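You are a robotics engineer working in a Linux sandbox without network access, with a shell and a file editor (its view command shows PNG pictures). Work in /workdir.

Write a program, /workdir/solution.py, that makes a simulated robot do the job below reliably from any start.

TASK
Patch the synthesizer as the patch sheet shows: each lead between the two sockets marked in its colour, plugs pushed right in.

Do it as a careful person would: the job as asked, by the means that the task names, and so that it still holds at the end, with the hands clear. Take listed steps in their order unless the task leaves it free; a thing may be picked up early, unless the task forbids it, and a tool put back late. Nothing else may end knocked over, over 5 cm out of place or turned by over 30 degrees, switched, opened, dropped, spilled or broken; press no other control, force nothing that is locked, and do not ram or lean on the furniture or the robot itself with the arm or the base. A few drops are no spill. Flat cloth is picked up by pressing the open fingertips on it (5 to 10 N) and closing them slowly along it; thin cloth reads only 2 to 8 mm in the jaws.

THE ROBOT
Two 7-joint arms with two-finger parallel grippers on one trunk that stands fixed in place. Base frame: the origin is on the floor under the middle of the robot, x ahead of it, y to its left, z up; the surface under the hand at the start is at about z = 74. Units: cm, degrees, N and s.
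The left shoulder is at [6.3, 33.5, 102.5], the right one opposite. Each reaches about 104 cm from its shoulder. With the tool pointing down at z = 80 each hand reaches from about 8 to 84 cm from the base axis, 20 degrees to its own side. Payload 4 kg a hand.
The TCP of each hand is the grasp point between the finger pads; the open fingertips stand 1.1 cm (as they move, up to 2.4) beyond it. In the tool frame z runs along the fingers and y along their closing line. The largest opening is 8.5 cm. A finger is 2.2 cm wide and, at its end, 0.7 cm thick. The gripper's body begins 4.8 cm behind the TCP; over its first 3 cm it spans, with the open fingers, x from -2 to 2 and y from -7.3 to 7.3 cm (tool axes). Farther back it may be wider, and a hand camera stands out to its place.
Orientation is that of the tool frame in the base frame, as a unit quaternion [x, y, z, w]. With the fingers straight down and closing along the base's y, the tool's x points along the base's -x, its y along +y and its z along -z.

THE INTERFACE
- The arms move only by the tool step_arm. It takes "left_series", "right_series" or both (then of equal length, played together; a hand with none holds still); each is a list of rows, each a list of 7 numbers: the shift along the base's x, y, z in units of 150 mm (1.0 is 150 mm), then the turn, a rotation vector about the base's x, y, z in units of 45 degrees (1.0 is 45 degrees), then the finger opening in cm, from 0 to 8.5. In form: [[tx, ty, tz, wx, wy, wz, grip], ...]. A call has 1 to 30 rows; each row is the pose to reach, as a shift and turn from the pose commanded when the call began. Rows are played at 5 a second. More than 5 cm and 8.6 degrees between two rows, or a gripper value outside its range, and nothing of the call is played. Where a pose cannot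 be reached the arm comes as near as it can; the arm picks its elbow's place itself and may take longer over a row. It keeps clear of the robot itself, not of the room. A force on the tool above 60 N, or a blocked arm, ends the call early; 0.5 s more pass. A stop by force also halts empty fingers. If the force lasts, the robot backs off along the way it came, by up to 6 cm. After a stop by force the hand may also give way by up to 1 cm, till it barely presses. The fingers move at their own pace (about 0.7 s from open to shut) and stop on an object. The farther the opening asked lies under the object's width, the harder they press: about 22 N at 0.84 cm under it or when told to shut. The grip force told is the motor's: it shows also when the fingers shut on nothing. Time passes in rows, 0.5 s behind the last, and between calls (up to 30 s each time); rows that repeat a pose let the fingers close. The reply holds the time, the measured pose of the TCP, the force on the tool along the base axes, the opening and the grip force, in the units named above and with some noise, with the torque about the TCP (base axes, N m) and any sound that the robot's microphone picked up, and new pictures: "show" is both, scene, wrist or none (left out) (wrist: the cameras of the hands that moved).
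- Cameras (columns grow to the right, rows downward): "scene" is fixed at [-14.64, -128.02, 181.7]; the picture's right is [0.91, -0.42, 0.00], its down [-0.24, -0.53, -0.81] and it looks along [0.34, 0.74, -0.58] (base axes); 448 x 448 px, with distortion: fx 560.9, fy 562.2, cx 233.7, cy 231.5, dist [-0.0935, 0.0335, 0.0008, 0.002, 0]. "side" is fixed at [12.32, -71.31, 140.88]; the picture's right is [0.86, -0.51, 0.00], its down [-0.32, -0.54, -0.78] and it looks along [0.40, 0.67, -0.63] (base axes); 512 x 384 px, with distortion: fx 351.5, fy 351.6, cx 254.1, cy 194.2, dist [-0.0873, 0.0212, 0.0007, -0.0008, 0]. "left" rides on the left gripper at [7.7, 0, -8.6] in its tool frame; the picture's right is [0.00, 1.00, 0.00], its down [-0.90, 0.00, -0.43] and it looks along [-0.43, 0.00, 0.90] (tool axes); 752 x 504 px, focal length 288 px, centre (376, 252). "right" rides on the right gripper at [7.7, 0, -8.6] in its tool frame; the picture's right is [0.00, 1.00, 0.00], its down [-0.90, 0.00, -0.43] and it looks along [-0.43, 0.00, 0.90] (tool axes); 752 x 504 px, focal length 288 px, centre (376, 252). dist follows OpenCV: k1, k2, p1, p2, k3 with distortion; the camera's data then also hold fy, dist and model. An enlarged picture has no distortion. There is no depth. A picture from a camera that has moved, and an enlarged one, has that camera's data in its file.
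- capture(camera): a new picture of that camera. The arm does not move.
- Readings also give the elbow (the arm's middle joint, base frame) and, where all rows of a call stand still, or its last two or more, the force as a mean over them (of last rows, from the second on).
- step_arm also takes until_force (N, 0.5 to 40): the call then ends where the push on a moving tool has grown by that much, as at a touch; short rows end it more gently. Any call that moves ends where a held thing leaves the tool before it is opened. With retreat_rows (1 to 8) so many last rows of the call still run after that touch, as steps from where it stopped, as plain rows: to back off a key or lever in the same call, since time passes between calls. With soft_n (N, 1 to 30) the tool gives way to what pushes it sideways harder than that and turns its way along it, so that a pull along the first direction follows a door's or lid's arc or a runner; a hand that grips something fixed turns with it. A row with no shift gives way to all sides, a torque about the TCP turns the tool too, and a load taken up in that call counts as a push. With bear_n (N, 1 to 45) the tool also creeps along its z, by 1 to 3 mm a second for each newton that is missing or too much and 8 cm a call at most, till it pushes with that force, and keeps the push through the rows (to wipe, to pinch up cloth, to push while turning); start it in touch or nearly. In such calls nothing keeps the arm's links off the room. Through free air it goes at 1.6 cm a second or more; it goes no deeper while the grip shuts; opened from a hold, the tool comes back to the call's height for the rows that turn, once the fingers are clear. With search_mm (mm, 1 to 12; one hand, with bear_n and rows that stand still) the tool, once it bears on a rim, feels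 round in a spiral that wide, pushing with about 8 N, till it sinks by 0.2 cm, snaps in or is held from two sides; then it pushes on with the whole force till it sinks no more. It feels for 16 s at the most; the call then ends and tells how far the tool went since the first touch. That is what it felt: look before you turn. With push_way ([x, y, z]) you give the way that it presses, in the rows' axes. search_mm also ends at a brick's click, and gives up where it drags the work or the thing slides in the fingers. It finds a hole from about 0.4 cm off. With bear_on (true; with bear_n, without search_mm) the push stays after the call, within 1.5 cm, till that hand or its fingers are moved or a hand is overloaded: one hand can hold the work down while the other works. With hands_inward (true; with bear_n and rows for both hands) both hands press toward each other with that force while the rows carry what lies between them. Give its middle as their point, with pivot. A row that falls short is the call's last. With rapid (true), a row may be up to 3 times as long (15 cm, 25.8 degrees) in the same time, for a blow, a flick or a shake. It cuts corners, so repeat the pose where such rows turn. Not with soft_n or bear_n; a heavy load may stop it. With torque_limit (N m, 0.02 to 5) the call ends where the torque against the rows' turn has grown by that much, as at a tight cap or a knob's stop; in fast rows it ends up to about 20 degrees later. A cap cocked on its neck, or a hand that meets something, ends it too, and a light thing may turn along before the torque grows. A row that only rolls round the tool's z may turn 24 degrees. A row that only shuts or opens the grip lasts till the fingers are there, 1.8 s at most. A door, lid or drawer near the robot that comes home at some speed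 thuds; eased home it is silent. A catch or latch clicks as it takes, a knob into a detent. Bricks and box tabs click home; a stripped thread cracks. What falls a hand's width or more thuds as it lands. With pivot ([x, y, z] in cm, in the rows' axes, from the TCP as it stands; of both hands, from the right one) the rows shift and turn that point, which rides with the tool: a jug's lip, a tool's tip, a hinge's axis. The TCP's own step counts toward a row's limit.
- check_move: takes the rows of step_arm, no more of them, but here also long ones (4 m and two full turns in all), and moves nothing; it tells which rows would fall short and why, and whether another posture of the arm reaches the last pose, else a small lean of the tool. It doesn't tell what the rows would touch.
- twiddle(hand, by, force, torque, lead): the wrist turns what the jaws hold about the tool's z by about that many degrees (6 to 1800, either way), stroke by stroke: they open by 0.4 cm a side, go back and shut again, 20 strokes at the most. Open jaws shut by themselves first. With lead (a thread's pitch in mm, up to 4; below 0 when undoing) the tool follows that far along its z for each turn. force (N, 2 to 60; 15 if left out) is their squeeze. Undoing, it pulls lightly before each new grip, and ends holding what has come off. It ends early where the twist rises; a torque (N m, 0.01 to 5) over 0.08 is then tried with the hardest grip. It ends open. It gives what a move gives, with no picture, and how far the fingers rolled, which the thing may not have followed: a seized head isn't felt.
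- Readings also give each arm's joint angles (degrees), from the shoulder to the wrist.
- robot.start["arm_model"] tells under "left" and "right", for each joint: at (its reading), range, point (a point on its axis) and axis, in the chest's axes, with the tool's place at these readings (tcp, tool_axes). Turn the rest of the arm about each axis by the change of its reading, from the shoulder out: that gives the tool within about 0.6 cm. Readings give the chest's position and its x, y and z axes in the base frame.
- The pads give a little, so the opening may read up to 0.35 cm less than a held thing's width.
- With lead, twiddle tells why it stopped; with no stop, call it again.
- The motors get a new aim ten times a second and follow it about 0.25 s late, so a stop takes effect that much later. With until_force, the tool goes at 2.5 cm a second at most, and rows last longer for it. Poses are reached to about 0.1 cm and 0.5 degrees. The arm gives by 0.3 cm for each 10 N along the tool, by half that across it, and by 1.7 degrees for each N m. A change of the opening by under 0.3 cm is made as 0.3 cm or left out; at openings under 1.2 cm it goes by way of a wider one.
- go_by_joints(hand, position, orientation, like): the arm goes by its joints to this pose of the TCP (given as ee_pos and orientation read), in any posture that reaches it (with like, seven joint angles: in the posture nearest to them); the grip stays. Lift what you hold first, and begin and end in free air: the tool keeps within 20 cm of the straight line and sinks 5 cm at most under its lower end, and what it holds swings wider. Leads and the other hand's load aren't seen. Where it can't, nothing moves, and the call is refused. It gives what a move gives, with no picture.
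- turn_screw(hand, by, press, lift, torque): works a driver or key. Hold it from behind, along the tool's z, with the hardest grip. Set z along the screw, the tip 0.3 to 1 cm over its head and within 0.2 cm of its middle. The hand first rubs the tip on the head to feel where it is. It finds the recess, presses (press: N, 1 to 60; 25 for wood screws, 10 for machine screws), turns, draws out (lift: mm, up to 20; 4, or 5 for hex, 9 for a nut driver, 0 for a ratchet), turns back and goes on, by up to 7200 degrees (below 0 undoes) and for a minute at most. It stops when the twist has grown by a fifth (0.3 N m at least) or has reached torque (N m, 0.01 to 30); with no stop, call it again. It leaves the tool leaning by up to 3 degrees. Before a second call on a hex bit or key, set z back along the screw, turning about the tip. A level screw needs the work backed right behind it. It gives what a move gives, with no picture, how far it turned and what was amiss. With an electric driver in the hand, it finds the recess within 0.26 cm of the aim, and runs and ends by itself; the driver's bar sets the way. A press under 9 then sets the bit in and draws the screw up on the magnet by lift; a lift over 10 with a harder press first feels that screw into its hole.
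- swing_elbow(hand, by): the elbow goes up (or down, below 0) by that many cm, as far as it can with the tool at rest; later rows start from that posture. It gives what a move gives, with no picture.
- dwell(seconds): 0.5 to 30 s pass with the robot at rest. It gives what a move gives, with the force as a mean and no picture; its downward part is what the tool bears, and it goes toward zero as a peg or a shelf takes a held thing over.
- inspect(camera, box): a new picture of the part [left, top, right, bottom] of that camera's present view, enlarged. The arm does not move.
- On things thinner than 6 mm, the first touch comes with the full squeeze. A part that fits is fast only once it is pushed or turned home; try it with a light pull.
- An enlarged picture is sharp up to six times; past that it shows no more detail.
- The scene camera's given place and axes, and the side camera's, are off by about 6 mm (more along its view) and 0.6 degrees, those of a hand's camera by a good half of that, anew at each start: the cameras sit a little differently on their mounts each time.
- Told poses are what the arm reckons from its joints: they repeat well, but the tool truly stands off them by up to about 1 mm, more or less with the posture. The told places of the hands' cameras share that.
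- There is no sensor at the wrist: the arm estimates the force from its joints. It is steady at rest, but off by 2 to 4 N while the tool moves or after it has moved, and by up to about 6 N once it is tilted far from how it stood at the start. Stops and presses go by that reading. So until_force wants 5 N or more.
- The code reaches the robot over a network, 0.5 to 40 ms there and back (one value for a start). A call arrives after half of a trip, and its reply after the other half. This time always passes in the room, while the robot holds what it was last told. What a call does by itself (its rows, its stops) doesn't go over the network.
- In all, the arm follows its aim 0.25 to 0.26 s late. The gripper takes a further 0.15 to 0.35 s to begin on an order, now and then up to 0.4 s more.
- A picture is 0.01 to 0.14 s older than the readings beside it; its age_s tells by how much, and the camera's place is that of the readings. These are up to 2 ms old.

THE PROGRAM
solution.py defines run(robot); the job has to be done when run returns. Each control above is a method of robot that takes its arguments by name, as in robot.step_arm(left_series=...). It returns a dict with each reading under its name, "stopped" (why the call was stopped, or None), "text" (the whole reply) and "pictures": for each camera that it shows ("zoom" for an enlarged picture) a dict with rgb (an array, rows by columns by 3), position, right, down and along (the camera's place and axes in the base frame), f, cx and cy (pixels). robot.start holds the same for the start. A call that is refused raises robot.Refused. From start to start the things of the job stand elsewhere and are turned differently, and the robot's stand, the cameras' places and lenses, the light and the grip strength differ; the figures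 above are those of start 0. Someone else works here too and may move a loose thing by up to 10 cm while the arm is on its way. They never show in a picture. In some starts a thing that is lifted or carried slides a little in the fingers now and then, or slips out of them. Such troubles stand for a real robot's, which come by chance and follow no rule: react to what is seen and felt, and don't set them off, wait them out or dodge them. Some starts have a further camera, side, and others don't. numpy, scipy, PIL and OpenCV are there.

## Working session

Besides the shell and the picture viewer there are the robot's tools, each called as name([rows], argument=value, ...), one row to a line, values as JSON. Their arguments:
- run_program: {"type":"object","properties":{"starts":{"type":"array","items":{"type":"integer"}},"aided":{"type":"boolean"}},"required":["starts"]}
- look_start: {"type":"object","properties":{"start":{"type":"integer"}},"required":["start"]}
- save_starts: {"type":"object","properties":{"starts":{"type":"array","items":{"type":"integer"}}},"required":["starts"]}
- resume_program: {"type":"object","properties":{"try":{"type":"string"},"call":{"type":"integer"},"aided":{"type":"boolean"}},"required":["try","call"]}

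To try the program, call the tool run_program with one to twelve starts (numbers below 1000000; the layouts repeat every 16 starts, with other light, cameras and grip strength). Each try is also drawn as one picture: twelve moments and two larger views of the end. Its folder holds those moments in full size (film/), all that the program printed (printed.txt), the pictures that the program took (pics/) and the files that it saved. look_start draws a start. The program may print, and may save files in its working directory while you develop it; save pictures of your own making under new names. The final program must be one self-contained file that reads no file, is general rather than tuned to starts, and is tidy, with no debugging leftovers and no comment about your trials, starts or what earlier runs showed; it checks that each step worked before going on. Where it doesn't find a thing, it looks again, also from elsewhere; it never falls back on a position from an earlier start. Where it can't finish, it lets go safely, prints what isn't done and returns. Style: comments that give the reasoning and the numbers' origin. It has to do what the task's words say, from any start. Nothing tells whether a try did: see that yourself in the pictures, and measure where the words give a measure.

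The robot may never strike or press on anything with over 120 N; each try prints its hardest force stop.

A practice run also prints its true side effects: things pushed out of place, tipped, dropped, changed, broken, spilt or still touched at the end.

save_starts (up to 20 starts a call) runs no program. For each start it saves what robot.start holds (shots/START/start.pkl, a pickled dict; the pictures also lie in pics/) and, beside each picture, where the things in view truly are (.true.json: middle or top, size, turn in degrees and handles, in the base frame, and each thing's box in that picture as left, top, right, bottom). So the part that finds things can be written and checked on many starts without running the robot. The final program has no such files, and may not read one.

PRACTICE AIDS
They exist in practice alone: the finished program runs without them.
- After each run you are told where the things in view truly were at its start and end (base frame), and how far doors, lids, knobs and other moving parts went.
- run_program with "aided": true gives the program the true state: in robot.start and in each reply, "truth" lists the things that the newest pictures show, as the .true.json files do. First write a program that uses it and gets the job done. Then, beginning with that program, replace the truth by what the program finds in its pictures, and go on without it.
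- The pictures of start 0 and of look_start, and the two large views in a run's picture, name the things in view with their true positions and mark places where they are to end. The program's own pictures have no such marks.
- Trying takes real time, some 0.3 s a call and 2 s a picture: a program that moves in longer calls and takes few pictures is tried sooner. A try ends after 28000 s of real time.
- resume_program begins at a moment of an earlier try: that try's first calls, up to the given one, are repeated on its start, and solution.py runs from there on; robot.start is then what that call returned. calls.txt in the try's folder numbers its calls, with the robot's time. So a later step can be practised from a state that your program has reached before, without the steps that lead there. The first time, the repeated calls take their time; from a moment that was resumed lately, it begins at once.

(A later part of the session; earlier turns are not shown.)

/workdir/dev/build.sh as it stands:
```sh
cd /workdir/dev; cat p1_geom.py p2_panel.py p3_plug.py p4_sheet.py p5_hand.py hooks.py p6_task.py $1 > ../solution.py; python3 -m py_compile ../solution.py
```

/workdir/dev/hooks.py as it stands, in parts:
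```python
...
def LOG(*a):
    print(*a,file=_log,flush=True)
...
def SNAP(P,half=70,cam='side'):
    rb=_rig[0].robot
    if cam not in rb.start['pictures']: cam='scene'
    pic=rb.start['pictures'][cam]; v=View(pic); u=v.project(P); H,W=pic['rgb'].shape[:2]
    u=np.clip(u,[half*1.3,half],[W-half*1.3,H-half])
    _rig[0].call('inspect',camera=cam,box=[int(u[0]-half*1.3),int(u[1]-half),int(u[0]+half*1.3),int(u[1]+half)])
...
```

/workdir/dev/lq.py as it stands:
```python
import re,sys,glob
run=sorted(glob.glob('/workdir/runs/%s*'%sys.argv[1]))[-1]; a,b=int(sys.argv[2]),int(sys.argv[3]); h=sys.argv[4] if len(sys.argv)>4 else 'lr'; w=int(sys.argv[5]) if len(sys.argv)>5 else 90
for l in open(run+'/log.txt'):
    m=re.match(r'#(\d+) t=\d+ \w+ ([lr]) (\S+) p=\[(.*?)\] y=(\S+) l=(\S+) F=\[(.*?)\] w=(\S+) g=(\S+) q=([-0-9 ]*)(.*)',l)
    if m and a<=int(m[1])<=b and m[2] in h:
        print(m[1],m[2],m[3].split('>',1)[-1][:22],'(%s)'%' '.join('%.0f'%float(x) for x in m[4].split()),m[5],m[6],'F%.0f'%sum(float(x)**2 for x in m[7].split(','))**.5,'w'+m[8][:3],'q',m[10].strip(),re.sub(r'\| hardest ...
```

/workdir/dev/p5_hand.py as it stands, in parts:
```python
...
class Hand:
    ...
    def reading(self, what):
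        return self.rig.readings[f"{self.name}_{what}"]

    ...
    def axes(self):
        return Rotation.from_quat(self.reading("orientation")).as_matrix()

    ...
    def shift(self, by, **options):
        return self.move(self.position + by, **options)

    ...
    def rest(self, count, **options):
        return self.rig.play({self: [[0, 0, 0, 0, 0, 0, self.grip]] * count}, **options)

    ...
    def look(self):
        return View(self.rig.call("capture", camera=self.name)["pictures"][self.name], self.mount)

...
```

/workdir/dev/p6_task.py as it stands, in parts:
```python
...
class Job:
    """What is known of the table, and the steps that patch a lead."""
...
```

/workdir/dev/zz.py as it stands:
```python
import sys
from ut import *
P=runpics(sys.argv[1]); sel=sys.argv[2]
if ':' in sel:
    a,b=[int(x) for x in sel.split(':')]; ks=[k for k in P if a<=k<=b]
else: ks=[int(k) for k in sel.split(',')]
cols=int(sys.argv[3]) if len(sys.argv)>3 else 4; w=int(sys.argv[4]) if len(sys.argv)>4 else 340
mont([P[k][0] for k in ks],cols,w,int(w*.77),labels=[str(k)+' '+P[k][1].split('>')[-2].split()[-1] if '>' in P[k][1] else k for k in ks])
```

run_program(starts=[24,28,30,18,21,23], aided=true)

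```text
start 24: the program ran to its end; ended at 2574 s after 1308 calls; force stops 0; side effects: synth filter knob was changed; synth envelope knob was changed; picture: runs/015_start24/film.png
truly, at the start (base frame, cm): red patch lead middle [54.0, -32.2, 74.3]; red plug middle [43.0, -29.8, 74.7], turned -117.0 degrees; red plug middle [44.5, -26.1, 74.7], turned 68.0 degrees; yellow patch lead middle [43.7, -10.0, 74.3]; yellow plug middle [32.6, -12.0, 74.7], turned -90.0 degrees; yellow plug middle [32.6, -8.0, 74.7], turned 90.0 degrees; green patch lead middle [40.5, 4.2, 74.3]; green plug middle [31.8, -3.1, 74.7], turned -58.0 degrees; green plug middle [29.8, 0.2, 74.7], turned 122.0 degrees; blue patch lead middle [40.4, -32.3, 74.3]; blue plug middle [31.2, -38.8, 74.7], turned -65.0 degrees; blue plug middle [29.5, -35.2, 74.7], turned 116.0 degrees; purple patch lead middle [44.4, -17.8, 74.3]; purple plug middle [33.3, -19.3, 74.7], turned -93.0 degrees; purple plug middle [33.4, -15.4, 74.7], turned 88.0 degrees; synthesizer amp knob middle [48.5, 12.9, 80.1], turned to 135.0 degrees (shut 0.0, open 270.0)
truly, at the end (base frame, cm): red patch lead middle [47.4, 32.3, 81.1]; red plug middle [56.3, 23.2, 74.7], turned 11.0 degrees; red plug middle [37.3, 33.8, 80.2], turned 155.0 degrees; yellow patch lead middle [31.4, 28.3, 83.2]; yellow plug middle [34.5, 29.3, 79.9], turned 141.0 degrees; yellow plug middle [36.0, 22.0, 79.9], turned -45.0 degrees; green patch lead middle [34.7, 20.3, 88.2]; green plug middle [33.1, 17.6, 79.9], turned -91.0 degrees; green plug middle [31.6, 24.8, 79.9], turned 157.0 degrees; blue patch lead middle [27.5, 20.1, 81.9]; blue plug middle [31.8, 14.6, 79.9], turned -46.0 degrees; blue plug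 middle [28.8, 20.4, 79.9], turned 154.0 degrees; purple patch lead middle [43.1, -8.5, 75.3]; purple plug middle [49.1, -7.8, 74.7], turned 54.0 degrees; purple plug middle [35.4, -11.3, 74.7], turned 3.0 degrees; synthesizer clock knob middle [46.4, 27.9, 80.0], turned to 135.0 degrees (shut 0.0, open 270.0)
truly, parts that move: synthesizer amp knob turns from 0 (shut) to 270 (open) degrees: 135 at the start, 135 to 135 on the way, 135 at the end; synthesizer filter knob turns from 0 (shut) to 270 (open) degrees: 135 at the start, 75.2 to 135 on the way, 75.2 at the end; synthesizer envelope knob turns from 0 (shut) to 270 (open) degrees: 135 at the start, 60.5 to 135 on the way, 60.9 at the end; synthesizer tone knob turns from 0 (shut) to 270 (open) degrees: 135 at the start, 126.8 to 135 on the way, 128 at the end; synthesizer clock knob turns from 0 (shut) to 270 (open) degrees: 135 at the start, 135 to 135 on the way, 135 at the end; synthesizer wobble knob turns from 0 (shut) to 270 (open) degrees: 135 at the start, 135 to 135 on the way, 135 at the end
Not done: the blue lead is not patched.
Not done: the purple lead is not patched.

start 28: the program ran to its end; ended at 1057 s after 456 calls; force stops 0; side effects: none; picture: runs/015_start28/film.png
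truly, at the start (base frame, cm): red patch lead middle [43.3, -32.6, 74.3]; red plug middle [33.5, -38.3, 74.7], turned -70.0 degrees; red plug middle [32.2, -34.5, 74.7], turned 110.0 degrees; yellow patch lead middle [48.7, -15.0, 74.4]; yellow plug middle [37.6, -17.0, 74.7], turned -90.0 degrees; yellow plug middle [37.6, -13.0, 74.7], turned 90.0 degrees; green patch lead middle [49.2, -10.3, 74.4]; green plug middle [38.1, -7.8, 74.7], turned -113.0 degrees; green plug middle [39.6, -4.2, 74.7], turned -114.0 degrees; blue patch lead middle [58.8, -40.2, 74.3]; blue plug middle [47.7, -42.2, 74.7], turned -90.0 degrees; blue plug middle [47.7, -38.2, 74.7], turned 90.0 degrees; purple patch lead middle [53.0, -21.3, 74.4]; purple plug middle [42.1, -24.2, 74.7], turned -85.0 degrees; purple plug middle [41.8, -20.2, 74.7], turned 95.0 degrees; synthesizer amp knob middle [46.0, 3.9, 80.0], turned to 135.0 degrees (shut 0.0, open 270.0)
truly, at the end (base frame, cm): red patch lead middle [35.7, 20.0, 84.2]; red plug middle [36.1, 30.7, 79.9], turned 178.0 degrees; red plug middle [40.6, 9.4, 79.9], turned -46.0 degrees; yellow patch lead middle [33.8, 22.3, 82.8]; yellow plug middle [36.0, 25.5, 79.9], turned -179.0 degrees; yellow plug middle [41.0, 20.0, 79.9], turned -11.0 degrees; green patch lead middle [41.9, 19.1, 85.8]; green plug middle [40.8, 14.7, 79.9], turned 17.0 degrees; green plug middle [35.8, 20.2, 79.9], turned 145.0 degrees; blue patch lead middle [42.2, 10.9, 85.7]; blue plug middle [40.4, 4.1, 79.9], turned -49.0 degrees; blue plug middle [35.6, 14.9, 79.9], turned -172.0 degrees; purple patch lead middle [38.8, 5.2, 88.5]; purple plug middle [35.2, 4.3, 79.9], turned -59.0 degrees; purple plug middle [35.4, 9.6, 79.9], turned -174.0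 degrees; synthesizer envelope knob middle [46.2, 9.2, 80.0], turned to 135.0 degrees (shut 0.0, open 270.0)
truly, parts that move: synthesizer amp knob turns from 0 (shut) to 270 (open) degrees: 135 at the start, 135 to 135 on the way, 135 at the end; synthesizer tone knob turns from 0 (shut) to 270 (open) degrees: 135 at the start, 135 to 135 on the way, 135 at the end; synthesizer filter knob turns from 0 (shut) to 270 (open) degrees: 135 at the start, 135 to 135 on the way, 135 at the end; synthesizer envelope knob turns from 0 (shut) to 270 (open) degrees: 135 at the start, 135 to 135 on the way, 135 at the end; synthesizer clock knob turns from 0 (shut) to 270 (open) degrees: 135 at the start, 135 to 135 on the way, 135 at the end; synthesizer wobble knob turns from 0 (shut) to 270 (open) degrees: 135 at the start, 135 to 135 on the way, 135 at the end
Done: 5 leads are patched as the sheet shows.

start 30: the program ran to its end; ended at 1193 s after 518 calls; force stops 0; side effects: none; picture: runs/015_start30/film.png
truly, at the start (base frame, cm): red patch lead middle [41.6, -25.8, 74.3]; red plug middle [33.2, -33.3, 74.7], turned -59.0 degrees; red plug middle [31.1, -30.0, 74.7], turned 122.0 degrees; yellow patch lead middle [48.7, -10.0, 74.3]; yellow plug middle [37.6, -12.0, 74.7], turned -90.0 degrees; yellow plug middle [37.6, -8.0, 74.7], turned 90.0 degrees; green patch lead middle [52.0, 1.1, 74.3]; green plug middle [41.3, -2.5, 74.7], turned -82.0 degrees; green plug middle [40.7, 1.4, 74.7], turned 99.0 degrees; blue patch lead middle [55.3, -35.0, 74.3]; blue plug middle [44.5, -38.2, 74.7], turned -84.0 degrees; blue plug middle [44.0, -34.3, 74.7], turned 97.0 degrees; purple patch lead middle [48.7, -16.8, 74.3]; purple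 plug middle [37.6, -18.8, 74.7], turned -90.0 degrees; purple plug middle [37.6, -14.8, 74.7], turned 90.0 degrees; synthesizer amp knob middle [46.5, 12.6, 80.0], turned to 135.0 degrees (shut 0.0, open 270.0)
truly, at the end (base frame, cm): red patch lead middle [38.8, 30.4, 84.3]; red plug middle [41.7, 40.8, 79.9], turned -175.0 degrees; red plug middle [42.2, 19.0, 79.9], turned -58.0 degrees; yellow patch lead middle [38.0, 32.7, 82.9]; yellow plug middle [40.6, 35.6, 79.9], turned 179.0 degrees; yellow plug middle [44.5, 29.3, 79.9], turned -27.0 degrees; green patch lead middle [37.1, 28.3, 82.5]; green plug middle [39.4, 30.4, 79.9], turned -180.0 degrees; green plug middle [43.3, 24.1, 79.9], turned -23.0 degrees; blue patch lead middle [35.8, 20.1, 83.0]; blue plug middle [38.3, 25.3, 79.9], turned -175.0 degrees; blue plug middle [41.1, 13.8, 79.9], turned -48.0 degrees; purple patch lead middle [33.0, 19.4, 82.4]; purple plug middle [37.1, 20.1, 79.9], turned 176.0 degrees; purple plug middle [36.0, 14.9, 79.9], turned -72.0 degrees; synthesizer envelope knob middle [47.7, 17.8, 80.0], turned to 135.0 degrees (shut 0.0, open 270.0)
truly, parts that move: synthesizer amp knob turns from 0 (shut) to 270 (open) degrees: 135 at the start, 135 to 135 on the way, 135 at the end; synthesizer filter knob turns from 0 (shut) to 270 (open) degrees: 135 at the start, 135 to 135 on the way, 135 at the end; synthesizer tone knob turns from 0 (shut) to 270 (open) degrees: 135 at the start, 135 to 135 on the way, 135 at the end; synthesizer envelope knob turns from 0 (shut) to 270 (open) degrees: 135 at the start, 135 to 135 on the way, 135 at the end; synthesizer clock knob turns from 0 (shut) to 270 (open) degrees: 135 at the start, 135 to 135 on the way, 135 at the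 end; synthesizer wobble knob turns from 0 (shut) to 270 (open) degrees: 135 at the start, 135 to 135 on the way, 135 at the end
Not done: a purple plug does not look right in.

start 18: the program ran to its end; ended at 1195 s after 514 calls; force stops 0; side effects: none; picture: runs/015_start18/film.png
truly, at the start (base frame, cm): red patch lead middle [53.1, -32.1, 74.3]; red plug middle [42.3, -35.4, 74.7], turned -84.0 degrees; red plug middle [41.8, -31.5, 74.7], turned 97.0 degrees; yellow patch lead middle [48.7, -15.0, 74.3]; yellow plug middle [37.6, -17.0, 74.7], turned -90.0 degrees; yellow plug middle [37.6, -13.0, 74.7], turned 90.0 degrees; green patch lead middle [45.5, -7.9, 74.3]; green plug middle [34.4, -10.0, 74.7], turned -90.0 degrees; green plug middle [34.3, -6.0, 74.7], turned 91.0 degrees; blue patch lead middle [49.5, -41.3, 74.3]; blue plug middle [38.5, -43.5, 74.7], turned -89.0 degrees; blue plug middle [38.4, -39.5, 74.7], turned 91.0 degrees; purple patch lead middle [47.2, -23.3, 74.3]; purple plug middle [35.9, -24.3, 74.7], turned -96.0 degrees; purple plug middle [36.3, -20.3, 74.7], turned 85.0 degrees; synthesizer amp knob middle [44.5, 5.6, 80.0], turned to 135.0 degrees (shut 0.0, open 270.0)
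truly, at the end (base frame, cm): red patch lead middle [40.2, 22.3, 88.2]; red plug middle [39.9, 11.8, 79.9], turned -53.0 degrees; red plug middle [38.5, 33.6, 79.9], turned -171.0 degrees; yellow patch lead middle [43.9, 27.6, 85.1]; yellow plug middle [41.8, 22.2, 79.9], turned -25.0 degrees; yellow plug middle [37.6, 28.3, 79.9], turned -170.0 degrees; green patch lead middle [43.3, 20.9, 86.0]; green plug middle [40.8, 17.0, 79.9], turned -23.0 degrees; green plug middle [36.6, 23.1, 79.9], turned -172.0 degrees; blue patch lead middle [33.4, 12.5, 83.0]; blue plug middle [35.7, 17.9, 79.9], turned -173.0 degrees; blue plug middle [39.0, 6.6, 79.9], turned -43.0 degrees; purple patch lead middle [30.8, 11.7, 82.3]; purple plug middle [34.8, 12.7, 79.9], turned -172.0 degrees; purple plug middle [33.9, 7.5, 79.9], turned -70.0 degrees; synthesizer envelope knob middle [45.4, 10.8, 80.0], turned to 135.0 degrees (shut 0.0, open 270.0)
truly, parts that move: synthesizer amp knob turns from 0 (shut) to 270 (open) degrees: 135 at the start, 135 to 135 on the way, 135 at the end; synthesizer tone knob turns from 0 (shut) to 270 (open) degrees: 135 at the start, 135 to 135 on the way, 135 at the end; synthesizer filter knob turns from 0 (shut) to 270 (open) degrees: 135 at the start, 135 to 135 on the way, 135 at the end; synthesizer envelope knob turns from 0 (shut) to 270 (open) degrees: 135 at the start, 135 to 135 on the way, 135 at the end; synthesizer clock knob turns from 0 (shut) to 270 (open) degrees: 135 at the start, 135 to 135 on the way, 135 at the end; synthesizer wobble knob turns from 0 (shut) to 270 (open) degrees: 135 at the start, 135 to 135 on the way, 135 at the end
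Not done: a purple plug does not look right in.

start 21: the program ran to its end; ended at 1107 s after 468 calls; force stops 0; side effects: none; picture: runs/015_start21/film.png
truly, at the start (base frame, cm): red patch lead middle [47.5, -20.1, 74.3]; red plug middle [36.1, -20.6, 74.7], turned -100.0 degrees; red plug middle [36.9, -16.7, 74.7], turned 80.0 degrees; yellow patch lead middle [43.7, 0.0, 74.3]; yellow plug middle [32.6, -2.0, 74.7], turned -90.0 degrees; yellow plug middle [32.6, 2.0, 74.7], turned 90.0 degrees; green patch lead middle [51.7, 10.4, 74.3]; green plug middle [41.4, 5.8, 74.7], turned -76.0 degrees; green plug middle [40.4, 9.6, 74.7], turned 104.0 degrees; blue patch lead middle [48.7, -26.8, 74.4]; blue plug middle [37.6, -28.4, 74.7], turned -90.0 degrees; blue plug middle [37.6, -24.4, 74.7], turned 90.0 degrees; purple patch lead middle [43.7, -6.8, 74.3]; purple plug middle [32.6, -8.8, 74.7], turned -90.0 degrees; purple plug middle [32.6, -4.8, 74.7], turned 90.0 degrees; synthesizer amp knob middle [47.3, 23.1, 80.0], turned to 135.0 degrees (shut 0.0, open 270.0)
truly, at the end (base frame, cm): red patch lead middle [31.6, 32.7, 87.1]; red plug middle [40.1, 25.7, 79.9], turned -19.0 degrees; red plug middle [26.8, 42.9, 79.9], turned -165.0 degrees; yellow patch lead middle [27.9, 35.3, 83.4]; yellow plug middle [28.9, 38.1, 79.9], turned -171.0 degrees; yellow plug middle [35.8, 35.4, 79.9], turned 9.0 degrees; green patch lead middle [30.1, 30.5, 83.2]; green plug middle [31.0, 33.3, 79.9], turned -166.0 degrees; green plug middle [37.9, 30.5, 79.9], turned 4.0 degrees; blue patch lead middle [40.8, 27.3, 85.7]; blue plug middle [42.2, 20.8, 79.9], turned -18.0 degrees; blue plug middle [33.2, 28.4, 79.9],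 turned -166.0 degrees; purple patch lead middle [39.7, 21.3, 89.0]; purple plug middle [37.5, 18.7, 79.9], turned -38.0 degrees; purple plug middle [35.3, 23.6, 79.9], turned -167.0 degrees; synthesizer amp knob middle [47.3, 23.1, 80.0], turned to 135.0 degrees (shut 0.0, open 270.0)
truly, parts that move: synthesizer amp knob turns from 0 (shut) to 270 (open) degrees: 135 at the start, 135 to 135 on the way, 135 at the end; synthesizer filter knob turns from 0 (shut) to 270 (open) degrees: 135 at the start, 135 to 135 on the way, 135 at the end; synthesizer envelope knob turns from 0 (shut) to 270 (open) degrees: 135 at the start, 135 to 135 on the way, 135 at the end; synthesizer clock knob turns from 0 (shut) to 270 (open) degrees: 135 at the start, 135 to 135 on the way, 135 at the end; synthesizer wobble knob turns from 0 (shut) to 270 (open) degrees: 135 at the start, 135 to 135 on the way, 135 at the end; synthesizer tone knob turns from 0 (shut) to 270 (open) degrees: 135 at the start, 135 to 135 on the way, 135 at the end
Done: 5 leads are patched as the sheet shows.

start 23: the program ran to its end; ended at 79 s after 41 calls; force stops 0; side effects: none; picture: runs/015_start23/film.png
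truly, at the start (base frame, cm): red patch lead middle [48.8, -18.4, 74.3]; red plug middle [37.7, -20.5, 74.7], turned -90.0 degrees; red plug middle [37.7, -16.5, 74.7], turned 91.0 degrees; yellow patch lead middle [43.7, 0.0, 74.3]; yellow plug middle [32.6, -2.0, 74.7], turned -90.0 degrees; yellow plug middle [32.6, 2.0, 74.7], turned 90.0 degrees; green patch lead middle [53.9, 12.3, 74.4]; green plug middle [43.2, 8.1, 74.7], turned -79.0 degrees; green plug middle [42.5, 12.0, 74.7], turned 101.0 degrees; blue patch lead middle [49.2, -25.8, 74.3]; blue plug middle [38.1, -27.5, 74.7], turned -91.0 degrees; blue plug middle [38.1, -23.6, 74.7], turned 89.0 degrees; purple patch lead middle [45.2, -7.4, 74.3]; purple plug middle [34.1, -9.5, 74.7], turned -90.0 degrees; purple plug middle [34.1, -5.5, 74.7], turned 91.0 degrees; synthesizer envelope knob middle [46.3, 26.3, 80.0], turned to 135.0 degrees (shut 0.0, open 270.0)
truly, at the end (base frame, cm): red patch lead middle [48.8, -18.4, 74.3]; red plug middle [37.7, -20.5, 74.7], turned -90.0 degrees; red plug middle [37.7, -16.5, 74.7], turned 91.0 degrees; yellow patch lead middle [43.7, 0.0, 74.3]; yellow plug middle [32.6, -2.0, 74.7], turned -90.0 degrees; yellow plug middle [32.6, 2.0, 74.7], turned 90.0 degrees; green patch lead middle [53.9, 12.3, 74.4]; green plug middle [43.2, 8.1, 74.7], turned -79.0 degrees; green plug middle [42.5, 12.0, 74.7], turned 101.0 degrees; blue patch lead middle [49.2, -25.8, 74.3]; blue plug middle [38.1, -27.5, 74.7], turned -91.0 degrees; blue plug middle [38.1, -23.6, 74.7], turned 89.0 degrees; purple patch lead middle [45.2, -7.4, 74.3]; purple plug middle [34.1, -9.5, 74.7], turned -90.0 degrees; purple plug middle [34.1, -5.5, 74.7], turned 91.0 degrees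; synthesizer envelope knob middle [46.3, 26.3, 80.0], turned to 135.0 degrees (shut 0.0, open 270.0)
truly, parts that move: synthesizer envelope knob turns from 0 (shut) to 270 (open) degrees: 135 at the start, 135 to 135 on the way, 135 at the end; synthesizer amp knob turns from 0 (shut) to 270 (open) degrees: 135 at the start, 135 to 135 on the way, 135 at the end; synthesizer filter knob turns from 0 (shut) to 270 (open) degrees: 135 at the start, 135 to 135 on the way, 135 at the end; synthesizer tone knob turns from 0 (shut) to 270 (open) degrees: 135 at the start, 135 to 135 on the way, 135 at the end; synthesizer clock knob turns from 0 (shut) to 270 (open) degrees: 135 at the start, 135 to 135 on the way, 135 at the end
Not done: the synthesizer and its patch sheet could not be made out.
```

```bash
cd /workdir/dev; python3 tl.py 015
```

```text
/015_start18 survey 
  YELLOW: pick ho1 catch P1 p ho2 P2 p 
  GREEN: pick ho1 catch P1 p ho2 P2 p 
  RED: pick ho1 catch P1 p ho2 P2 p 
  BLUE: pick ho1 catch P1 p ho2 P2 p 
  PURPLE: pick ho1 catch P1 p ho2 P2 p inspect press_again p inspect press_again p inspect
    gaps { 1 0 0.0 2 1 0.0 2 0 0.08 3 1 -0.04 0 0 -0.06 4 1 0.06 3 0 -0.02 5 1 -0.1 4 0 -0.04 5 0 1.12} set 
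/015_start21 survey 
  YELLOW: pick ho1 catch P1 p ho2 P2 p 
  GREEN: pick ho1 catch P1 s p ho2 P2 s p 
  RED: pick ho1 catch P1 p ho2 P2 p 
  BLUE: pick ho1 catch P1 p ho2 P2 p 
  PURPLE: pick ho1 catch P1 p ho2 P2 p inspect
    gaps { 1 0 -0.08 2 1 -0.08 2 0 -0.06 3 1 -0.04 0 0 -0.08 4 1 0.0 3 0 -0.06 5 1 -0.04 4 0 -0.02 5 0 -0.02} set 
/015_start23 survey [#35 ahand fell short of its pose] survey [#37 ahand fell short of its pose] survey [#39 ahand fell short of its pose] survey [#41 ahand fell short of its pose]
/015_start24 survey 
  YELLOW: pick ho1 catch P1 s p ho2 P2 p 
  GREEN: pick ho1 [#132 lead is caught on something] ho1 turned22 catch P1 moved1.1 noring p ho2 P2 p 
  RED: pick ho1 catch P1 p ho2 P2 p 
  BLUE: pick ho1 catch P1 s p [#353 left hand is caught in a loop] [#370 left hand is caught in a loop] ho2 [#376 plug was not seen in right hand] ho2 P2 [#392 synthesizer's sockets were not seen] P2 [#396 synthesizer's sockets were not seen] P2 [#400 synthesizer's sockets were not seen] start_afresh unplug [#410 synthesizer's sockets were not seen] unplug [#415 synthesizer's sockets were not seen] unplug [#420 synthesizer's sockets were not seen] start_afresh unplug [#425 synthesizer's sockets were not seen] unplug [#430 synthesizer's sockets were not seen] {#431 pop, thud, thud} {#432 thud} unplug [#435 synthesizer's sockets were not seen] start_afresh unplug [#440 synthesizer's sockets were not seen] 
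  PURPLE: pick ho1 catch P1 [#484 synthesizer's sockets were not seen] P1 [#488 synthesizer's sockets were not seen] P1 [#492 synthesizer's sockets were not seen] start_afresh {#496 thud} ho1 catch [#517 free plug hangs askew] catch [#528 free plug hangs askew] catch P1 [#549 synthesizer's sockets were not seen] P1 [#553 synthesizer's sockets were not seen] P1 [#557 synthesizer's sockets were not seen] start_afresh {#561 thud} ho1 [#569 plug was not seen in right hand] ho1 catch P1 [#601 synthesizer's sockets were not seen] P1 [#605 synthesizer's sockets were not seen] P1 [#609 synthesizer's sockets were not seen] start_afresh {#613 thud} start_afresh inspect [#626 synthesizer's sockets were not seen] 
  BLUE: unplug [#629 synthesizer's sockets were not seen] unplug [#634 synthesizer's sockets were not seen] unplug [#639 synthesizer's sockets were not seen] start_afresh unplug [#644 synthesizer's sockets were not seen] unplug [#649 synthesizer's sockets were not seen] unplug [#654 synthesizer's sockets were not seen] start_afresh unplug [#659 synthesizer's sockets were not seen] unplug [#664 synthesizer's sockets were not seen] unplug [#669 synthesizer's sockets were not seen] start_afresh unplug [#674 synthesizer's sockets were not seen] unplug [#679 synthesizer's sockets were not seen] unplug [#684 synthesizer's sockets were not seen] start_afresh 
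  PURPLE: pick ho1 catch [#720 free plug hangs askew] catch [#731 free plug was not seen hanging] catch [#745 free plug hangs askew] start_afresh pick ho1 catch [#797 free plug was not seen hanging] catch [#810 free plug hangs askew] catch [#823 a hand fell short of its pose] start_afresh pick ho1 catch [#872 free plug hangs askew] catch [#885 free plug was not seen hanging] catch [#898 a hand fell short of its pose] start_afresh pick ho1 catch [#945 free plug was not seen hanging] catch [#958 free plug was not seen hanging] catch [#971 a hand fell short of its pose] start_afresh inspect [#988 synthesizer's sockets were not seen] 
  BLUE: unplug [#992 synthesizer's sockets were not seen] unplug [#998 synthesizer's sockets were not seen] unplug [#1005 synthesizer's sockets were not seen] start_afresh unplug [#1011 synthesizer's sockets were not seen] unplug [#1018 synthesizer's sockets were not seen] unplug [#1025 synthesizer's sockets were not seen] start_afresh unplug [#1031 synthesizer's sockets were not seen] unplug [#1038 synthesizer's sockets were not seen] unplug [#1045 synthesizer's sockets were not seen] start_afresh unplug [#1051 synthesizer's sockets were not seen] unplug [#1058 synthesizer's sockets were not seen] unplug [#1065 synthesizer's sockets were not seen] start_afresh 
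  PURPLE: pick ho1 catch [#1104 free plug was not seen hanging] catch [#1117 free plug was not seen hanging] catch [#1130 a hand fell short of its pose] start_afresh [#1136 a hand fell short of its pose] catch [#1145 free plug was not seen hanging] catch [#1158 free plug was not seen hanging] catch [#1171 a hand fell short of its pose] start_afresh [#1177 a hand fell short of its pose] catch [#1186 free plug was not seen hanging] catch [#1199 free plug was not seen hanging] catch [#1208 step_arm was refused: row 1 steps farther than a row can; nothing move] start_afresh pick ho1 catch [#1258 free plug was not seen hanging] catch [#1271 free plug was not seen hanging] catch [#1284 a hand fell short of its pose] start_afresh [#1290 a hand fell short of its pose] start_afresh inspect [#1304 synthesizer's sockets were not seen]
/015_start28 survey 
  YELLOW: pick ho1 catch P1 p ho2 P2 p 
  GREEN: pick ho1 catch P1 noring p ho2 P2 p 
  RED: pick ho1 catch P1 p ho2 P2 p 
  BLUE: pick ho1 catch P1 noring p ho2 P2 s p 
  PURPLE: pick ho1 catch P1 noring p ho2 P2 p inspect
    gaps { 1 0 -1.94 2 1 -0.02 2 0 -0.06 3 1 -0.04 0 0 -0.04 4 1 -0.06 3 0 -0.06 5 1 -0.08 4 0 -0.04 5 0 0.02} set 
/015_start30 survey 
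  YELLOW: pick ho1 catch P1 s p ho2 P2 p 
  GREEN: pick ho1 catch P1 noring p ho2 P2 p 
  RED: pick ho1 catch P1 s p ho2 P2 s p 
  BLUE: pick ho1 catch P1 noring p ho2 P2 p 
  PURPLE: pick ho1 catch P1 noring p ho2 P2 p inspect press_again p inspect press_again p inspect
    gaps { 1 0 -0.02 2 1 -0.02 2 0 -0.02 3 1 -0.04 0 0 -0.02 4 1 -0.02 3 0 -0.04 5 1 -0.16 4 0 -0.02 5 0 1.22} set 
```

```bash
cd /workdir/dev; python3 lq.py 015_start23 20 41 lr 120; grep short ../runs/015_start23/log.txt; echo; python3 lq.py 015_start24 120 136 lr 100; echo;  python3 lq.py 015_start24 328 392 l 60
```

```text
21 l glide (40 28 97) 90 25 F5 w8.4 q 31 17 3 107 22 69 52 
23 l glide (37 34 94) 180 0 F5 w8.4 q 15 8 19 120 -4 53 6 
25 l glide (41 35 98) -145 10 F3 w8.4 q 12 16 25 102 -11 72 -19 
27 l glide (42 47 115) 110 0 F4 w8.4 q -8 10 16 77 -2 94 94 
28 l glide (42 47 115) 110 -0 F3 w8.4 q -8 10 17 76 -3 95 94 
29 r glide (42 -16 109) -70 -0 F1 w8.5 q 6 14 -26 85 6 83 79 
30 r glide (41 11 102) 163 0 F2 w8.5 q 50 36 -2 59 2 84 -68 
31 r glide (41 24 99) 100 -0 F1 w8.5 q 60 58 10 22 -8 100 -136 
32 r glide (41 24 99) 100 30 F3 w8.5 q 46 38 -3 69 -26 56 -116 
34 r glide (42 31 96) 133 21 F2 w8.5 q 52 72 -3 2 -18 102 -104 right hand out of reach, approached as far as the arm can: row 7 (row 7: joint 4 at its end (1 is at the shoulder); shor
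35 r glide (41 31 95) 134 22 F1 w8.5 q 52 72 -3 1 -18 102 -103 right hand out of reach, approached as far as the arm can: row 1 (row 1: joint 4 at its end (1 is at the shoulder); shor
36 r glide (41 30 96) 134 21 F2 w8.5 q 52 71 -3 3 -18 101 -103 right hand out of reach, approached as far as the arm can: row 2 (row 2: joint 4 at its end (1 is at the shoulder); shor
37 r glide (41 30 96) 134 21 F2 w8.5 q 52 71 -3 2 -18 103 -104 right hand out of reach, approached as far as the arm can: row 2 (row 2: joint 4 at its end (1 is at the shoulder); shor
38 r glide (41 30 97) 134 20 F2 w8.5 q 53 70 -2 3 -17 102 -104 right hand out of reach, approached as far as the arm can: row 2 (row 2: joint 4 at its end (1 is at the shoulder); shor
39 r glide (41 30 97) 134 19 F1 w8.5 q 53 70 -1 2 -18 103 -104 right hand out of reach, approached as far as the arm can: row 1 (row 1: joint 4 at its end (1 is at the shoulder); shor
40 r glide (41 30 98) 134 19 F1 w8.5 q 53 70 0 2 -19 103 -104 right hand out of reach, approached as far as the arm can: row 1 (row 1: joint 4 at its end (1 is at the shoulder); shor
41 r glide (41 30 98) 133 19 F2 w8.5 q 53 69 1 3 -20 103 -105 right hand out of reach, approached as far as the arm can: row 1 (row 1: joint 4 at its end (1 is at the shoulder); shor
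#34 t=73 step_ r travel>glide p=[41.55 30.57 95.5 ] y=133 l=21 F=[-0.5, -0.9, -1.4] w=8.51 g=0.1 q=52 72 -3 2 -18 102 -104 right hand out of reach, approached as far as the arm can: row 7 (row 7: joint 4 at its end (1 is at the shoulder); short by 0.4 cm and 1.0 degrees)
  short right [ 41.7  32.   94.9 140.   20. ] [-0.1 -1.4  0.6 -6.5  1.5]
#35 t=74 step_ r travel>glide p=[41.43 30.62 95.48] y=134 l=22 F=[-0.1, -0.3, 0.4] w=8.51 g=0.1 q=52 72 -3 1 -18 102 -103 right hand out of reach, approached as far as the arm can: row 1 (row 1: joint 4 at its end (1 is at the shoulder); short by 0.7 cm and 3.0 degrees)
  short right [ 41.7  32.   94.9 140.   20. ] [-0.2 -1.4  0.6 -5.8  1.6]
TROUBLE a hand fell short of its pose
#36 t=74 step_ r survey>glide p=[41.33 30.43 95.98] y=134 l=21 F=[0.2, -1.4, 1.1] w=8.51 g=0.0 q=52 71 -3 3 -18 101 -103 right hand out of reach, approached as far as the arm can: row 2 (row 2: joint 4 at its end (1 is at the shoulder); short by 1.6 cm and 2.0 degrees)
  short right [ 41.4  30.6 112.  134.2   0. ] [ -0.1  -0.2 -16.   -0.   21.2]
#37 t=76 step_ r survey>glide p=[41.2  30.29 96.49] y=134 l=21 F=[-0.6, -0.9, -1.8] w=8.51 g=0.0 q=52 71 -3 2 -18 103 -104 right hand out of reach, approached as far as the arm can: row 2 (row 2: joint 4 at its end (1 is at the shoulder); short by 1.6 cm and 2.0 degrees)
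  short right [ 41.4  30.6 112.  134.2   0. ] [ -0.2  -0.3 -15.5  -0.5  20.5]
TROUBLE a hand fell short of its pose
#38 t=77 step_ r survey>glide p=[41.11 30.14 97.03] y=134 l=20 F=[-1.0, -1.5, -0.5] w=8.51 g=0.1 q=53 70 -2 3 -17 102 -104 right hand out of reach, approached as far as the arm can: row 2 (row 2: joint 4 at its end (1 is at the shoulder); short by 1.8 cm and 2.0 degrees)
  short right [ 41.2  30.3 112.  133.7   0. ] [ -0.1  -0.1 -15.   -0.   19.7]
#39 t=77 step_ r survey>glide p=[40.99 30.02 97.26] y=134 l=19 F=[-0.6, 0.6, 0.2] w=8.51 g=0.1 q=53 70 -1 2 -18 103 -104 right hand out of reach, approached as far as the arm can: row 1 (row 1: joint 4 at its end (1 is at the shoulder); short by 0.5 cm and 1.0 degrees)
  short right [ 41.2  30.3 112.  133.7   0. ] [ -0.2  -0.3 -14.7   0.   19.2]
TROUBLE a hand fell short of its pose
#40 t=78 step_ r survey>glide p=[40.97 29.9  97.51] y=134 l=19 F=[-0.8, -0.6, -0.4] w=8.51 g=0.0 q=53 70 0 2 -19 103 -104 right hand out of reach, approached as far as the arm can: row 1 (row 1: joint 4 at its end (1 is at the shoulder); short by 0.4 cm and 1.0 degrees)
  short right [ 41.   30.  112.  133.7   0. ] [ -0.   -0.1 -14.5  -0.1  19.1]
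#41 t=79 step_ r survey>glide p=[40.86 29.85 97.8 ] y=133 l=19 F=[-0.7, -1.5, 1.0] w=8.51 g=0.0 q=53 69 1 3 -20 103 -105 right hand out of reach, approached as far as the arm can: row 1 (row 1: joint 4 at its end (1 is at the shoulder); short by 0.4 cm and 1.0 degrees)
  short right [ 41.   30.  112.  133.7   0. ] [ -0.1  -0.2 -14.2  -0.4  18.7]
TROUBLE a hand fell short of its pose

120 r glide (38 -21 107) -180 -5 F1 w8.5 q 27 2 6 102 2 72 -22 
122 r glide (33 -11 105) -77 -2 F2 w2.2 q 32 5 -6 100 -2 74 65 
123 r glide (27 -0 104) 26 -0 F1 w2.2 q 39 14 -22 93 5 75 145 
124 r glide (30 -5 94) 26 0 F2 w2.2 q 34 16 -20 109 7 56 150 
126 r glide (25 4 95) 26 0 F1 w2.2 q 47 22 -21 100 9 59 135 
128 r glide (28 -1 83) 32 -0 F3 w2.2 q 42 31 -18 115 15 37 142 
129 r glide (28 -1 79) 32 0 F2 w2.2 q 45 36 -15 117 18 30 139 
130 r glide (28 -1 77) 32 0 F2 w2.2 q 46 38 -14 118 20 26 138 
131 r pick>set_grip>rest (28 -1 77) 32 0 F2 w0.6 q 46 38 -14 118 20 26 138 
132 r glide (28 -1 80) 32 0 F4 w0.6 q 43 34 -17 116 18 32 139 stopped in row 5 (right hand): force
133 l back_off>rest (34 34 115) 110 0 F1 w2.5 q 18 -5 19 91 2 93 71 
134 r back_off>rest (28 -1 80) 32 0 F5 w0.6 q 43 34 -17 116 18 32 139 
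135 r glide (30 -1 115) 32 0 F3 w0.6 q 34 13 -26 75 5 93 153 
136 r glide (33 -3 114) -51 -0 F2 w0.6 q 37 12 -14 76 3 92 78 

329 l plug_first>glide (35 20 89) -170 11 F3 w1.4 q 39 22 27 117 -17 56 -11 
331 l glide (37 21 87) -170 12 F2 w1.4 q 36 26 27 115 -19 55 -9 
332 l glide (37 21 86) -170 12 F4 w1.4 q 36 27 26 115 -20 53 -8 stopped in row 11 (left hand): force
333 l glide (37 21 87) -170 12 F2 w1.4 q 36 26 26 115 -19 54 -8 
334 l glide (35 20 86) -170 12 F2 w1.4 q 38 25 26 118 -19 52 -10 
335 l glide (35 20 86) -170 11 F3 w1.4 q 38 26 26 118 -20 51 -10 stopped in row 10 (left hand): force
336 l plug_first>insert>rest (35 21 85) -170 10 F3 w1.4 q 36 26 24 120 -21 47 -7 the left tool went since the first touch: [-0.2, 0.18, -0.19
337 l glide (35 20 83) -170 11 F26 w1.4 q 35 28 23 121 -22 44 -6 heard: snap
338 l let_go>set_grip>rest (35 20 83) -170 11 F3 w2.5 q 35 28 23 121 -22 45 -7 
339 l glide (36 21 86) -170 11 F4 w2.5 q 36 25 25 117 -18 52 -10 stopped in row 4 (left hand): force
340 l glide (36 21 86) -170 11 F7 w2.5 q 36 25 25 117 -18 52 -10 stopped in row 2 (left hand): force
341 l glide (36 21 86) -170 11 F2 w2.5 q 36 25 24 118 -18 51 -9 
342 l glide (36 20 86) -175 11 F3 w2.5 q 36 25 23 117 -17 52 -7 stopped in row 3 (left hand): force
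343 l glide (36 20 86) -175 11 F7 w2.5 q 36 25 23 117 -17 52 -8 stopped in row 2 (left hand): force
344 l glide (36 21 86) -170 10 F4 w2.5 q 36 25 24 117 -18 51 -10 
345 l glide (35 22 86) -156 11 F4 w2.4 q 34 24 27 120 -21 50 -16 stopped in row 5 (left hand): force
346 l glide (35 22 87) -156 11 F2 w2.4 q 34 23 27 120 -21 50 -17 stopped in row 2 (left hand): force
347 l glide (36 21 86) -171 11 F2 w2.4 q 35 25 23 117 -18 51 -10 
348 l glide (36 19 86) -157 11 F4 w2.4 q 37 26 25 117 -21 51 -21 stopped in row 5 (left hand): force
349 l glide (36 19 86) -157 11 F5 w2.4 q 37 25 25 118 -21 51 -21 stopped in row 2 (left hand): force
350 l glide (36 20 86) -170 11 F3 w2.4 q 34 25 22 117 -18 51 -10 
351 l glide (35 22 86) 178 11 F5 w2.4 q 32 25 20 117 -14 51 -1 stopped in row 4 (left hand): force
352 l glide (35 22 86) 177 11 F5 w2.4 q 33 24 20 117 -13 52 -2 stopped in row 2 (left hand): force
353 l glide (36 21 86) -171 10 F1 w2.4 q 34 25 22 117 -16 51 -11 
354 l back_off>rest (36 21 86) -171 11 F3 w2.4 q 34 25 22 117 -17 51 -11 
356 l glide (36 21 87) -171 11 F7 w2.4 q 34 24 22 117 -17 52 -11 stopped in row 2 (left hand): force
357 l glide (36 21 87) -170 11 F9 w2.4 q 34 24 22 117 -16 52 -11 stopped in row 2 (left hand): force
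358 l glide (36 21 87) -170 11 F4 w2.4 q 34 24 22 117 -16 52 -11 
359 l glide (36 20 86) -174 11 F4 w2.4 q 33 24 20 117 -16 51 -8 stopped in row 3 (left hand): force
360 l glide (36 21 87) -174 10 F6 w2.4 q 34 24 21 117 -15 51 -10 stopped in row 2 (left hand): force
361 l glide (36 21 87) -171 11 F8 w2.4 q 34 25 21 116 -16 52 -12 
362 l glide (35 23 87) -153 11 F1 w2.4 q 30 23 25 120 -20 51 -18 stopped in row 5 (left hand): force
363 l glide (35 23 87) -154 11 F3 w2.4 q 30 22 25 120 -20 51 -19 stopped in row 2 (left hand): force
364 l glide (36 21 87) -170 11 F4 w2.4 q 33 24 21 117 -16 52 -12 
365 l glide (36 19 86) -156 11 F4 w2.4 q 34 25 22 117 -20 51 -22 stopped in row 4 (left hand): force
366 l glide (36 19 87) -156 11 F4 w2.4 q 34 25 22 117 -20 52 -23 stopped in row 2 (left hand): force
367 l glide (36 21 87) -170 11 F7 w2.4 q 32 24 20 117 -16 51 -12 
368 l glide (35 22 86) 179 11 F6 w2.4 q 31 24 18 117 -12 52 -4 stopped in row 4 (left hand): force
369 l glide (35 22 87) 179 11 F6 w2.4 q 31 24 18 117 -12 52 -5 stopped in row 2 (left hand): force
370 l glide (36 21 87) -170 10 F5 w2.4 q 32 24 19 117 -15 51 -12 
372 l glide (35 13 105) 90 -25 F40 w4.0 q 29 2 17 110 -28 67 89 
373 l glide (36 13 106) 90 -25 F46 w4.0 q 29 0 16 109 -27 67 87 
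375 l glide (26 13 107) 91 -25 F38 w4.0 q 34 -14 12 120 -23 65 76 
377 l back_off>rest (26 13 107) 90 -25 F42 w4.0 q 34 -14 12 120 -23 65 76 
380 l glide (36 16 104) 90 -45 F30 w4.0 q 26 6 39 120 -49 75 125 
382 l glide (25 17 104) 89 -44 F31 w4.0 q 30 -11 38 134 -40 68 118 
384 l glide (31 12 105) 90 -23 F35 w4.0 q 35 -4 14 114 -24 64 78 
385 l glide (31 10 101) 90 -22 F29 w4.0 q 36 -1 12 120 -24 54 79 
386 l glide (31 10 98) 90 -22 F30 w4.0 q 36 2 11 123 -27 49 83 
387 l take_over>set_grip>res (31 10 98) 90 -22 F28 w1.4 q 36 2 11 123 -28 49 82 
391 l glide (42 11 101) 89 -0 F30 w1.4 q 39 17 12 93 -4 70 64 
```

```bash
cd /workdir/dev; python3 zz.py 015_start24 300:400 5 300
```

```text
(no output)
```

View /workdir/tmp/v.png

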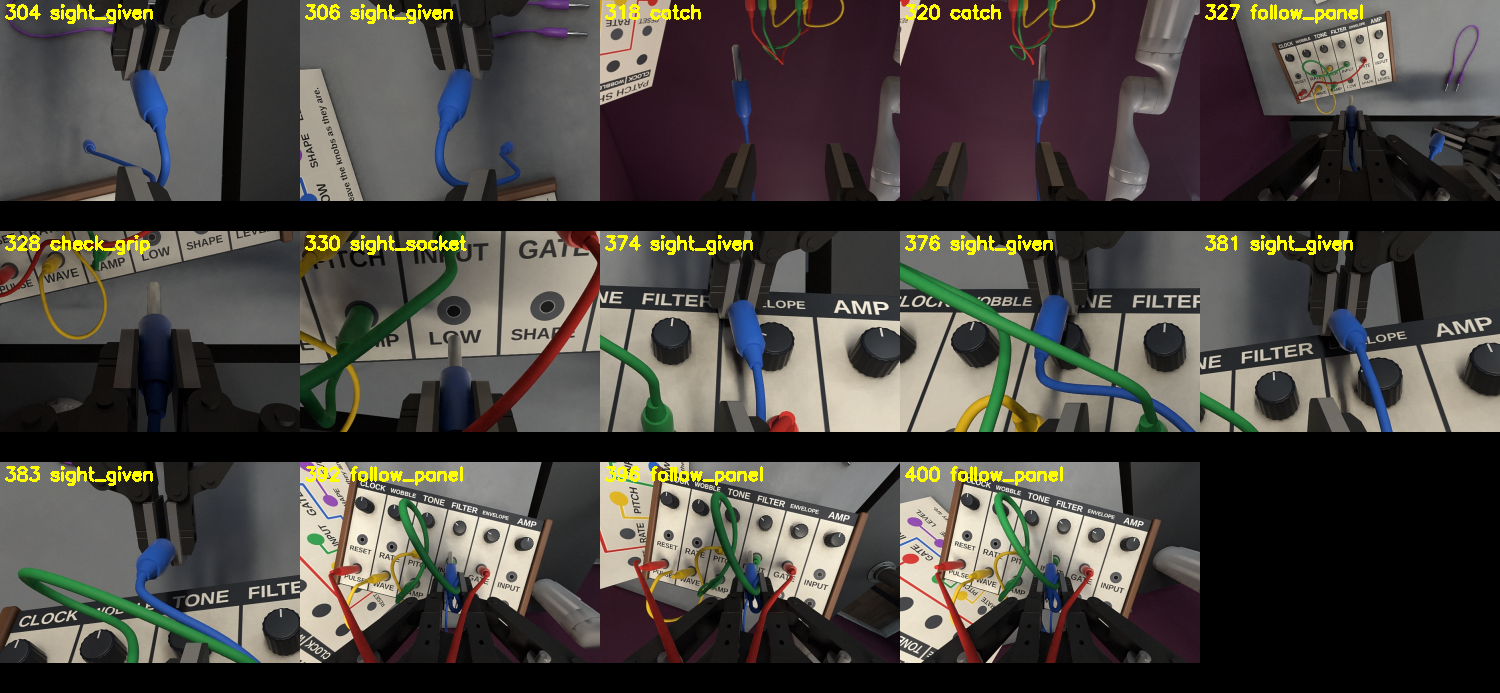

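```bash
cd /workdir/dev; sed -n '326,342p' ../runs/015_start24/calls.txt | cut -c1-150; cat ut.py | head -60; ls ../runs/015_start24; ls ../runs/015_start24/pics | head -5
cat > x1.py <<'EOF'

def run(robot):
    job=Job(robot); left=job.left; right=job.right
    left.grip=2.5; right.grip=0
    def shots():
        P=left.position+(0,0,3)
        SNAP(P,55,'side'); SNAP(P,45,'scene'); right.look(); left.look()
        LOG('torque',left.reading('torque'),left.reading('ft_force'))
    shots()
    left.shift(-6*left.axes[:,2],touch=10,pace=0.5); left.rest(3)
    shots()
EOF
sh build.sh x1.py
```

```text
326 769.6 s step_arm
327 769.6 s capture
328 770.7 s inspect
329 778.4 s step_arm
330 778.5 s inspect
331 780.1 s step_arm
332 783.0 s step_arm
333 783.7 s step_arm
334 784.9 s step_arm
335 787.3 s step_arm
336 796.2 s step_arm
337 800.2 s step_arm
338 803.0 s step_arm
339 805.8 s step_arm
340 807.0 s step_arm
341 807.8 s step_arm
342 809.1 s step_arm
import pickle,cv2,numpy as np,json,glob,os
np.set_printoptions(precision=2, suppress=True, linewidth=160)
def L(p): return pickle.load(open(p,'rb'))
def ray(pic,u,v):
    d=pic['along']+pic['right']*(u-pic['cx'])/pic['f']+pic['down']*(v-pic['cy'])/pic['f']; return d/np.linalg.norm(d)
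def onz(pic,u,v,z):
    d=ray(pic,u,v); return pic['position']+d*(z-pic['position'][2])/d[2]
def proj(pic,P):
    d=np.asarray(P,float)-pic['position']; z=d@pic['along']
    return np.stack([pic['cx']+pic['f']*(d@pic['right'])/z,pic['cy']+pic['f']*(d@pic['down'])/z],-1)
def tri(obs):
    A=np.zeros((3,3));b=np.zeros(3)
    for pic,u,v in obs:
        d=ray(pic,u,v);M=np.eye(3)-np.outer(d,d);A+=M;b+=M@pic['position']
    return np.linalg.solve(A,b)
def loadpic(path):
    p=json.load(open(path[:-4]+'.json'))
    for k in ('position','right','down','along'): p[k]=np.array(p[k])
    p['rgb']=cv2.imread(path)[:,:,::-1].copy(); return p
def mont(ims,cols=2,w=752,h=504,out='/workdir/tmp/v.png',labels=None):
    cs=[]
    for i,im in enumerate(ims):
        if isinstance(im,str): im=cv2.imread(im) if im.endswith('png') else L(im)['pic']['rgb'][:,:,::-1]
        c=np.zeros((h,w,3),np.uint8); s=min(h/im.shape[0],w/im.shape[1]); im=cv2.resize(im,None,fx=s,fy=s,interpolation=cv2.INTER_AREA if s<1 else cv2.INTER_LINEAR)[:h,:w]; c[:im.shape[0],:im.shape[1]]=im
        cv2.putText(c,str(labels[i] if labels else i),(4,18),0,.6,(0,255,255),2); cs.append(c)
    while len(cs)%cols: cs.append(np.zeros((h,w,3),np.uint8))
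    cv2.imwrite(out,np.vstack([np.hstack(cs[i:i+cols]) for i in range(0,len(cs),cols)]))
def overlay(G,view,colour,plugs,scale=6,half=None):
    p0=plugs[0]; c=view.project(p0.at(3.9)); d=np.linalg.norm(p0.middle()-view.position); h=half or int(4.6*view.f/d)
    us=np.arange(-h,h,2*h/420)+c[0]; vs=np.arange(-h,h,2*h/420)+c[1]; U,V=np.meshgrid(us,vs)
    im=cv2.remap(view.rgb[:,:,::-1].copy(),U.astype(np.float32),V.astype(np.float32),cv2.INTER_LINEAR)
    for q in G['edge_pixels'](view,colour,p0.middle(),3.6):
        cv2.circle(im,tuple(((q-c+h)*420/2/h).round().astype(int).tolist()),0,(255,255,255),-1)
    for p,col in zip(plugs,[(0,0,0),(255,255,0),(0,128,255)]):
        g=G['outline_gap'](view,p,np.c_[U.ravel(),V.ravel()]).reshape(U.shape)<0
        im[cv2.morphologyEx(g.astype(np.uint8),cv2.MORPH_GRADIENT,np.ones((2,2),np.uint8))>0]=col
        cv2.circle(im,tuple(((view.project(p.at(.32))-c+h)*420/2/h).round().astype(int).tolist()),int(.32*view.f/np.linalg.norm(p.tip-view.position)*210/h),col,1)
    return im
def runpics(prefix):
    run=sorted(glob.glob('/workdir/runs/%s*'%prefix))[-1]
    f=sorted([x for x in glob.glob(run+'/pics/*.png') if not os.path.basename(x).startswith('000_')],key=lambda x:int(os.path.basename(x).split('_')[0]))
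    lines=[l for l in open(run+'/log.txt') if ' PIC ' in l]
    if len(f)!=len(lines): print('count mismatch',len(f),len(lines))
    return {int(l.split()[0][1:]):(x,l.strip()) for l,x in zip(lines,f)}
def code(parts=('p1_geom','p2_panel','p3_plug','p4_sheet')):
    G={}
    exec(''.join(open('/workdir/dev/%s.py'%p).read() for p in parts),G); return G
def mounts(prefix):
    run=sorted(glob.glob('/workdir/runs/%s*'%prefix))[-1]; m={}
    import re
    for l in open(run+'/log.txt'):
        if l.startswith('  mount'):
            a=re.findall(r'\[([^\]]*)\]',l); m[l.split()[1]]=np.array(eval('['+a[0]+']'))
            if l.split()[1]=='left': m['origin']=np.array([float(x) for x in a[1].split()]); m['yaw']=float(l.split(']')[-1].split()[0])
    return m
calls.txt
film
film.png
log.txt
pics
printed.txt
solution.py
000_left.json
000_left.png
000_right.json
000_right.png
000_scene.json
```

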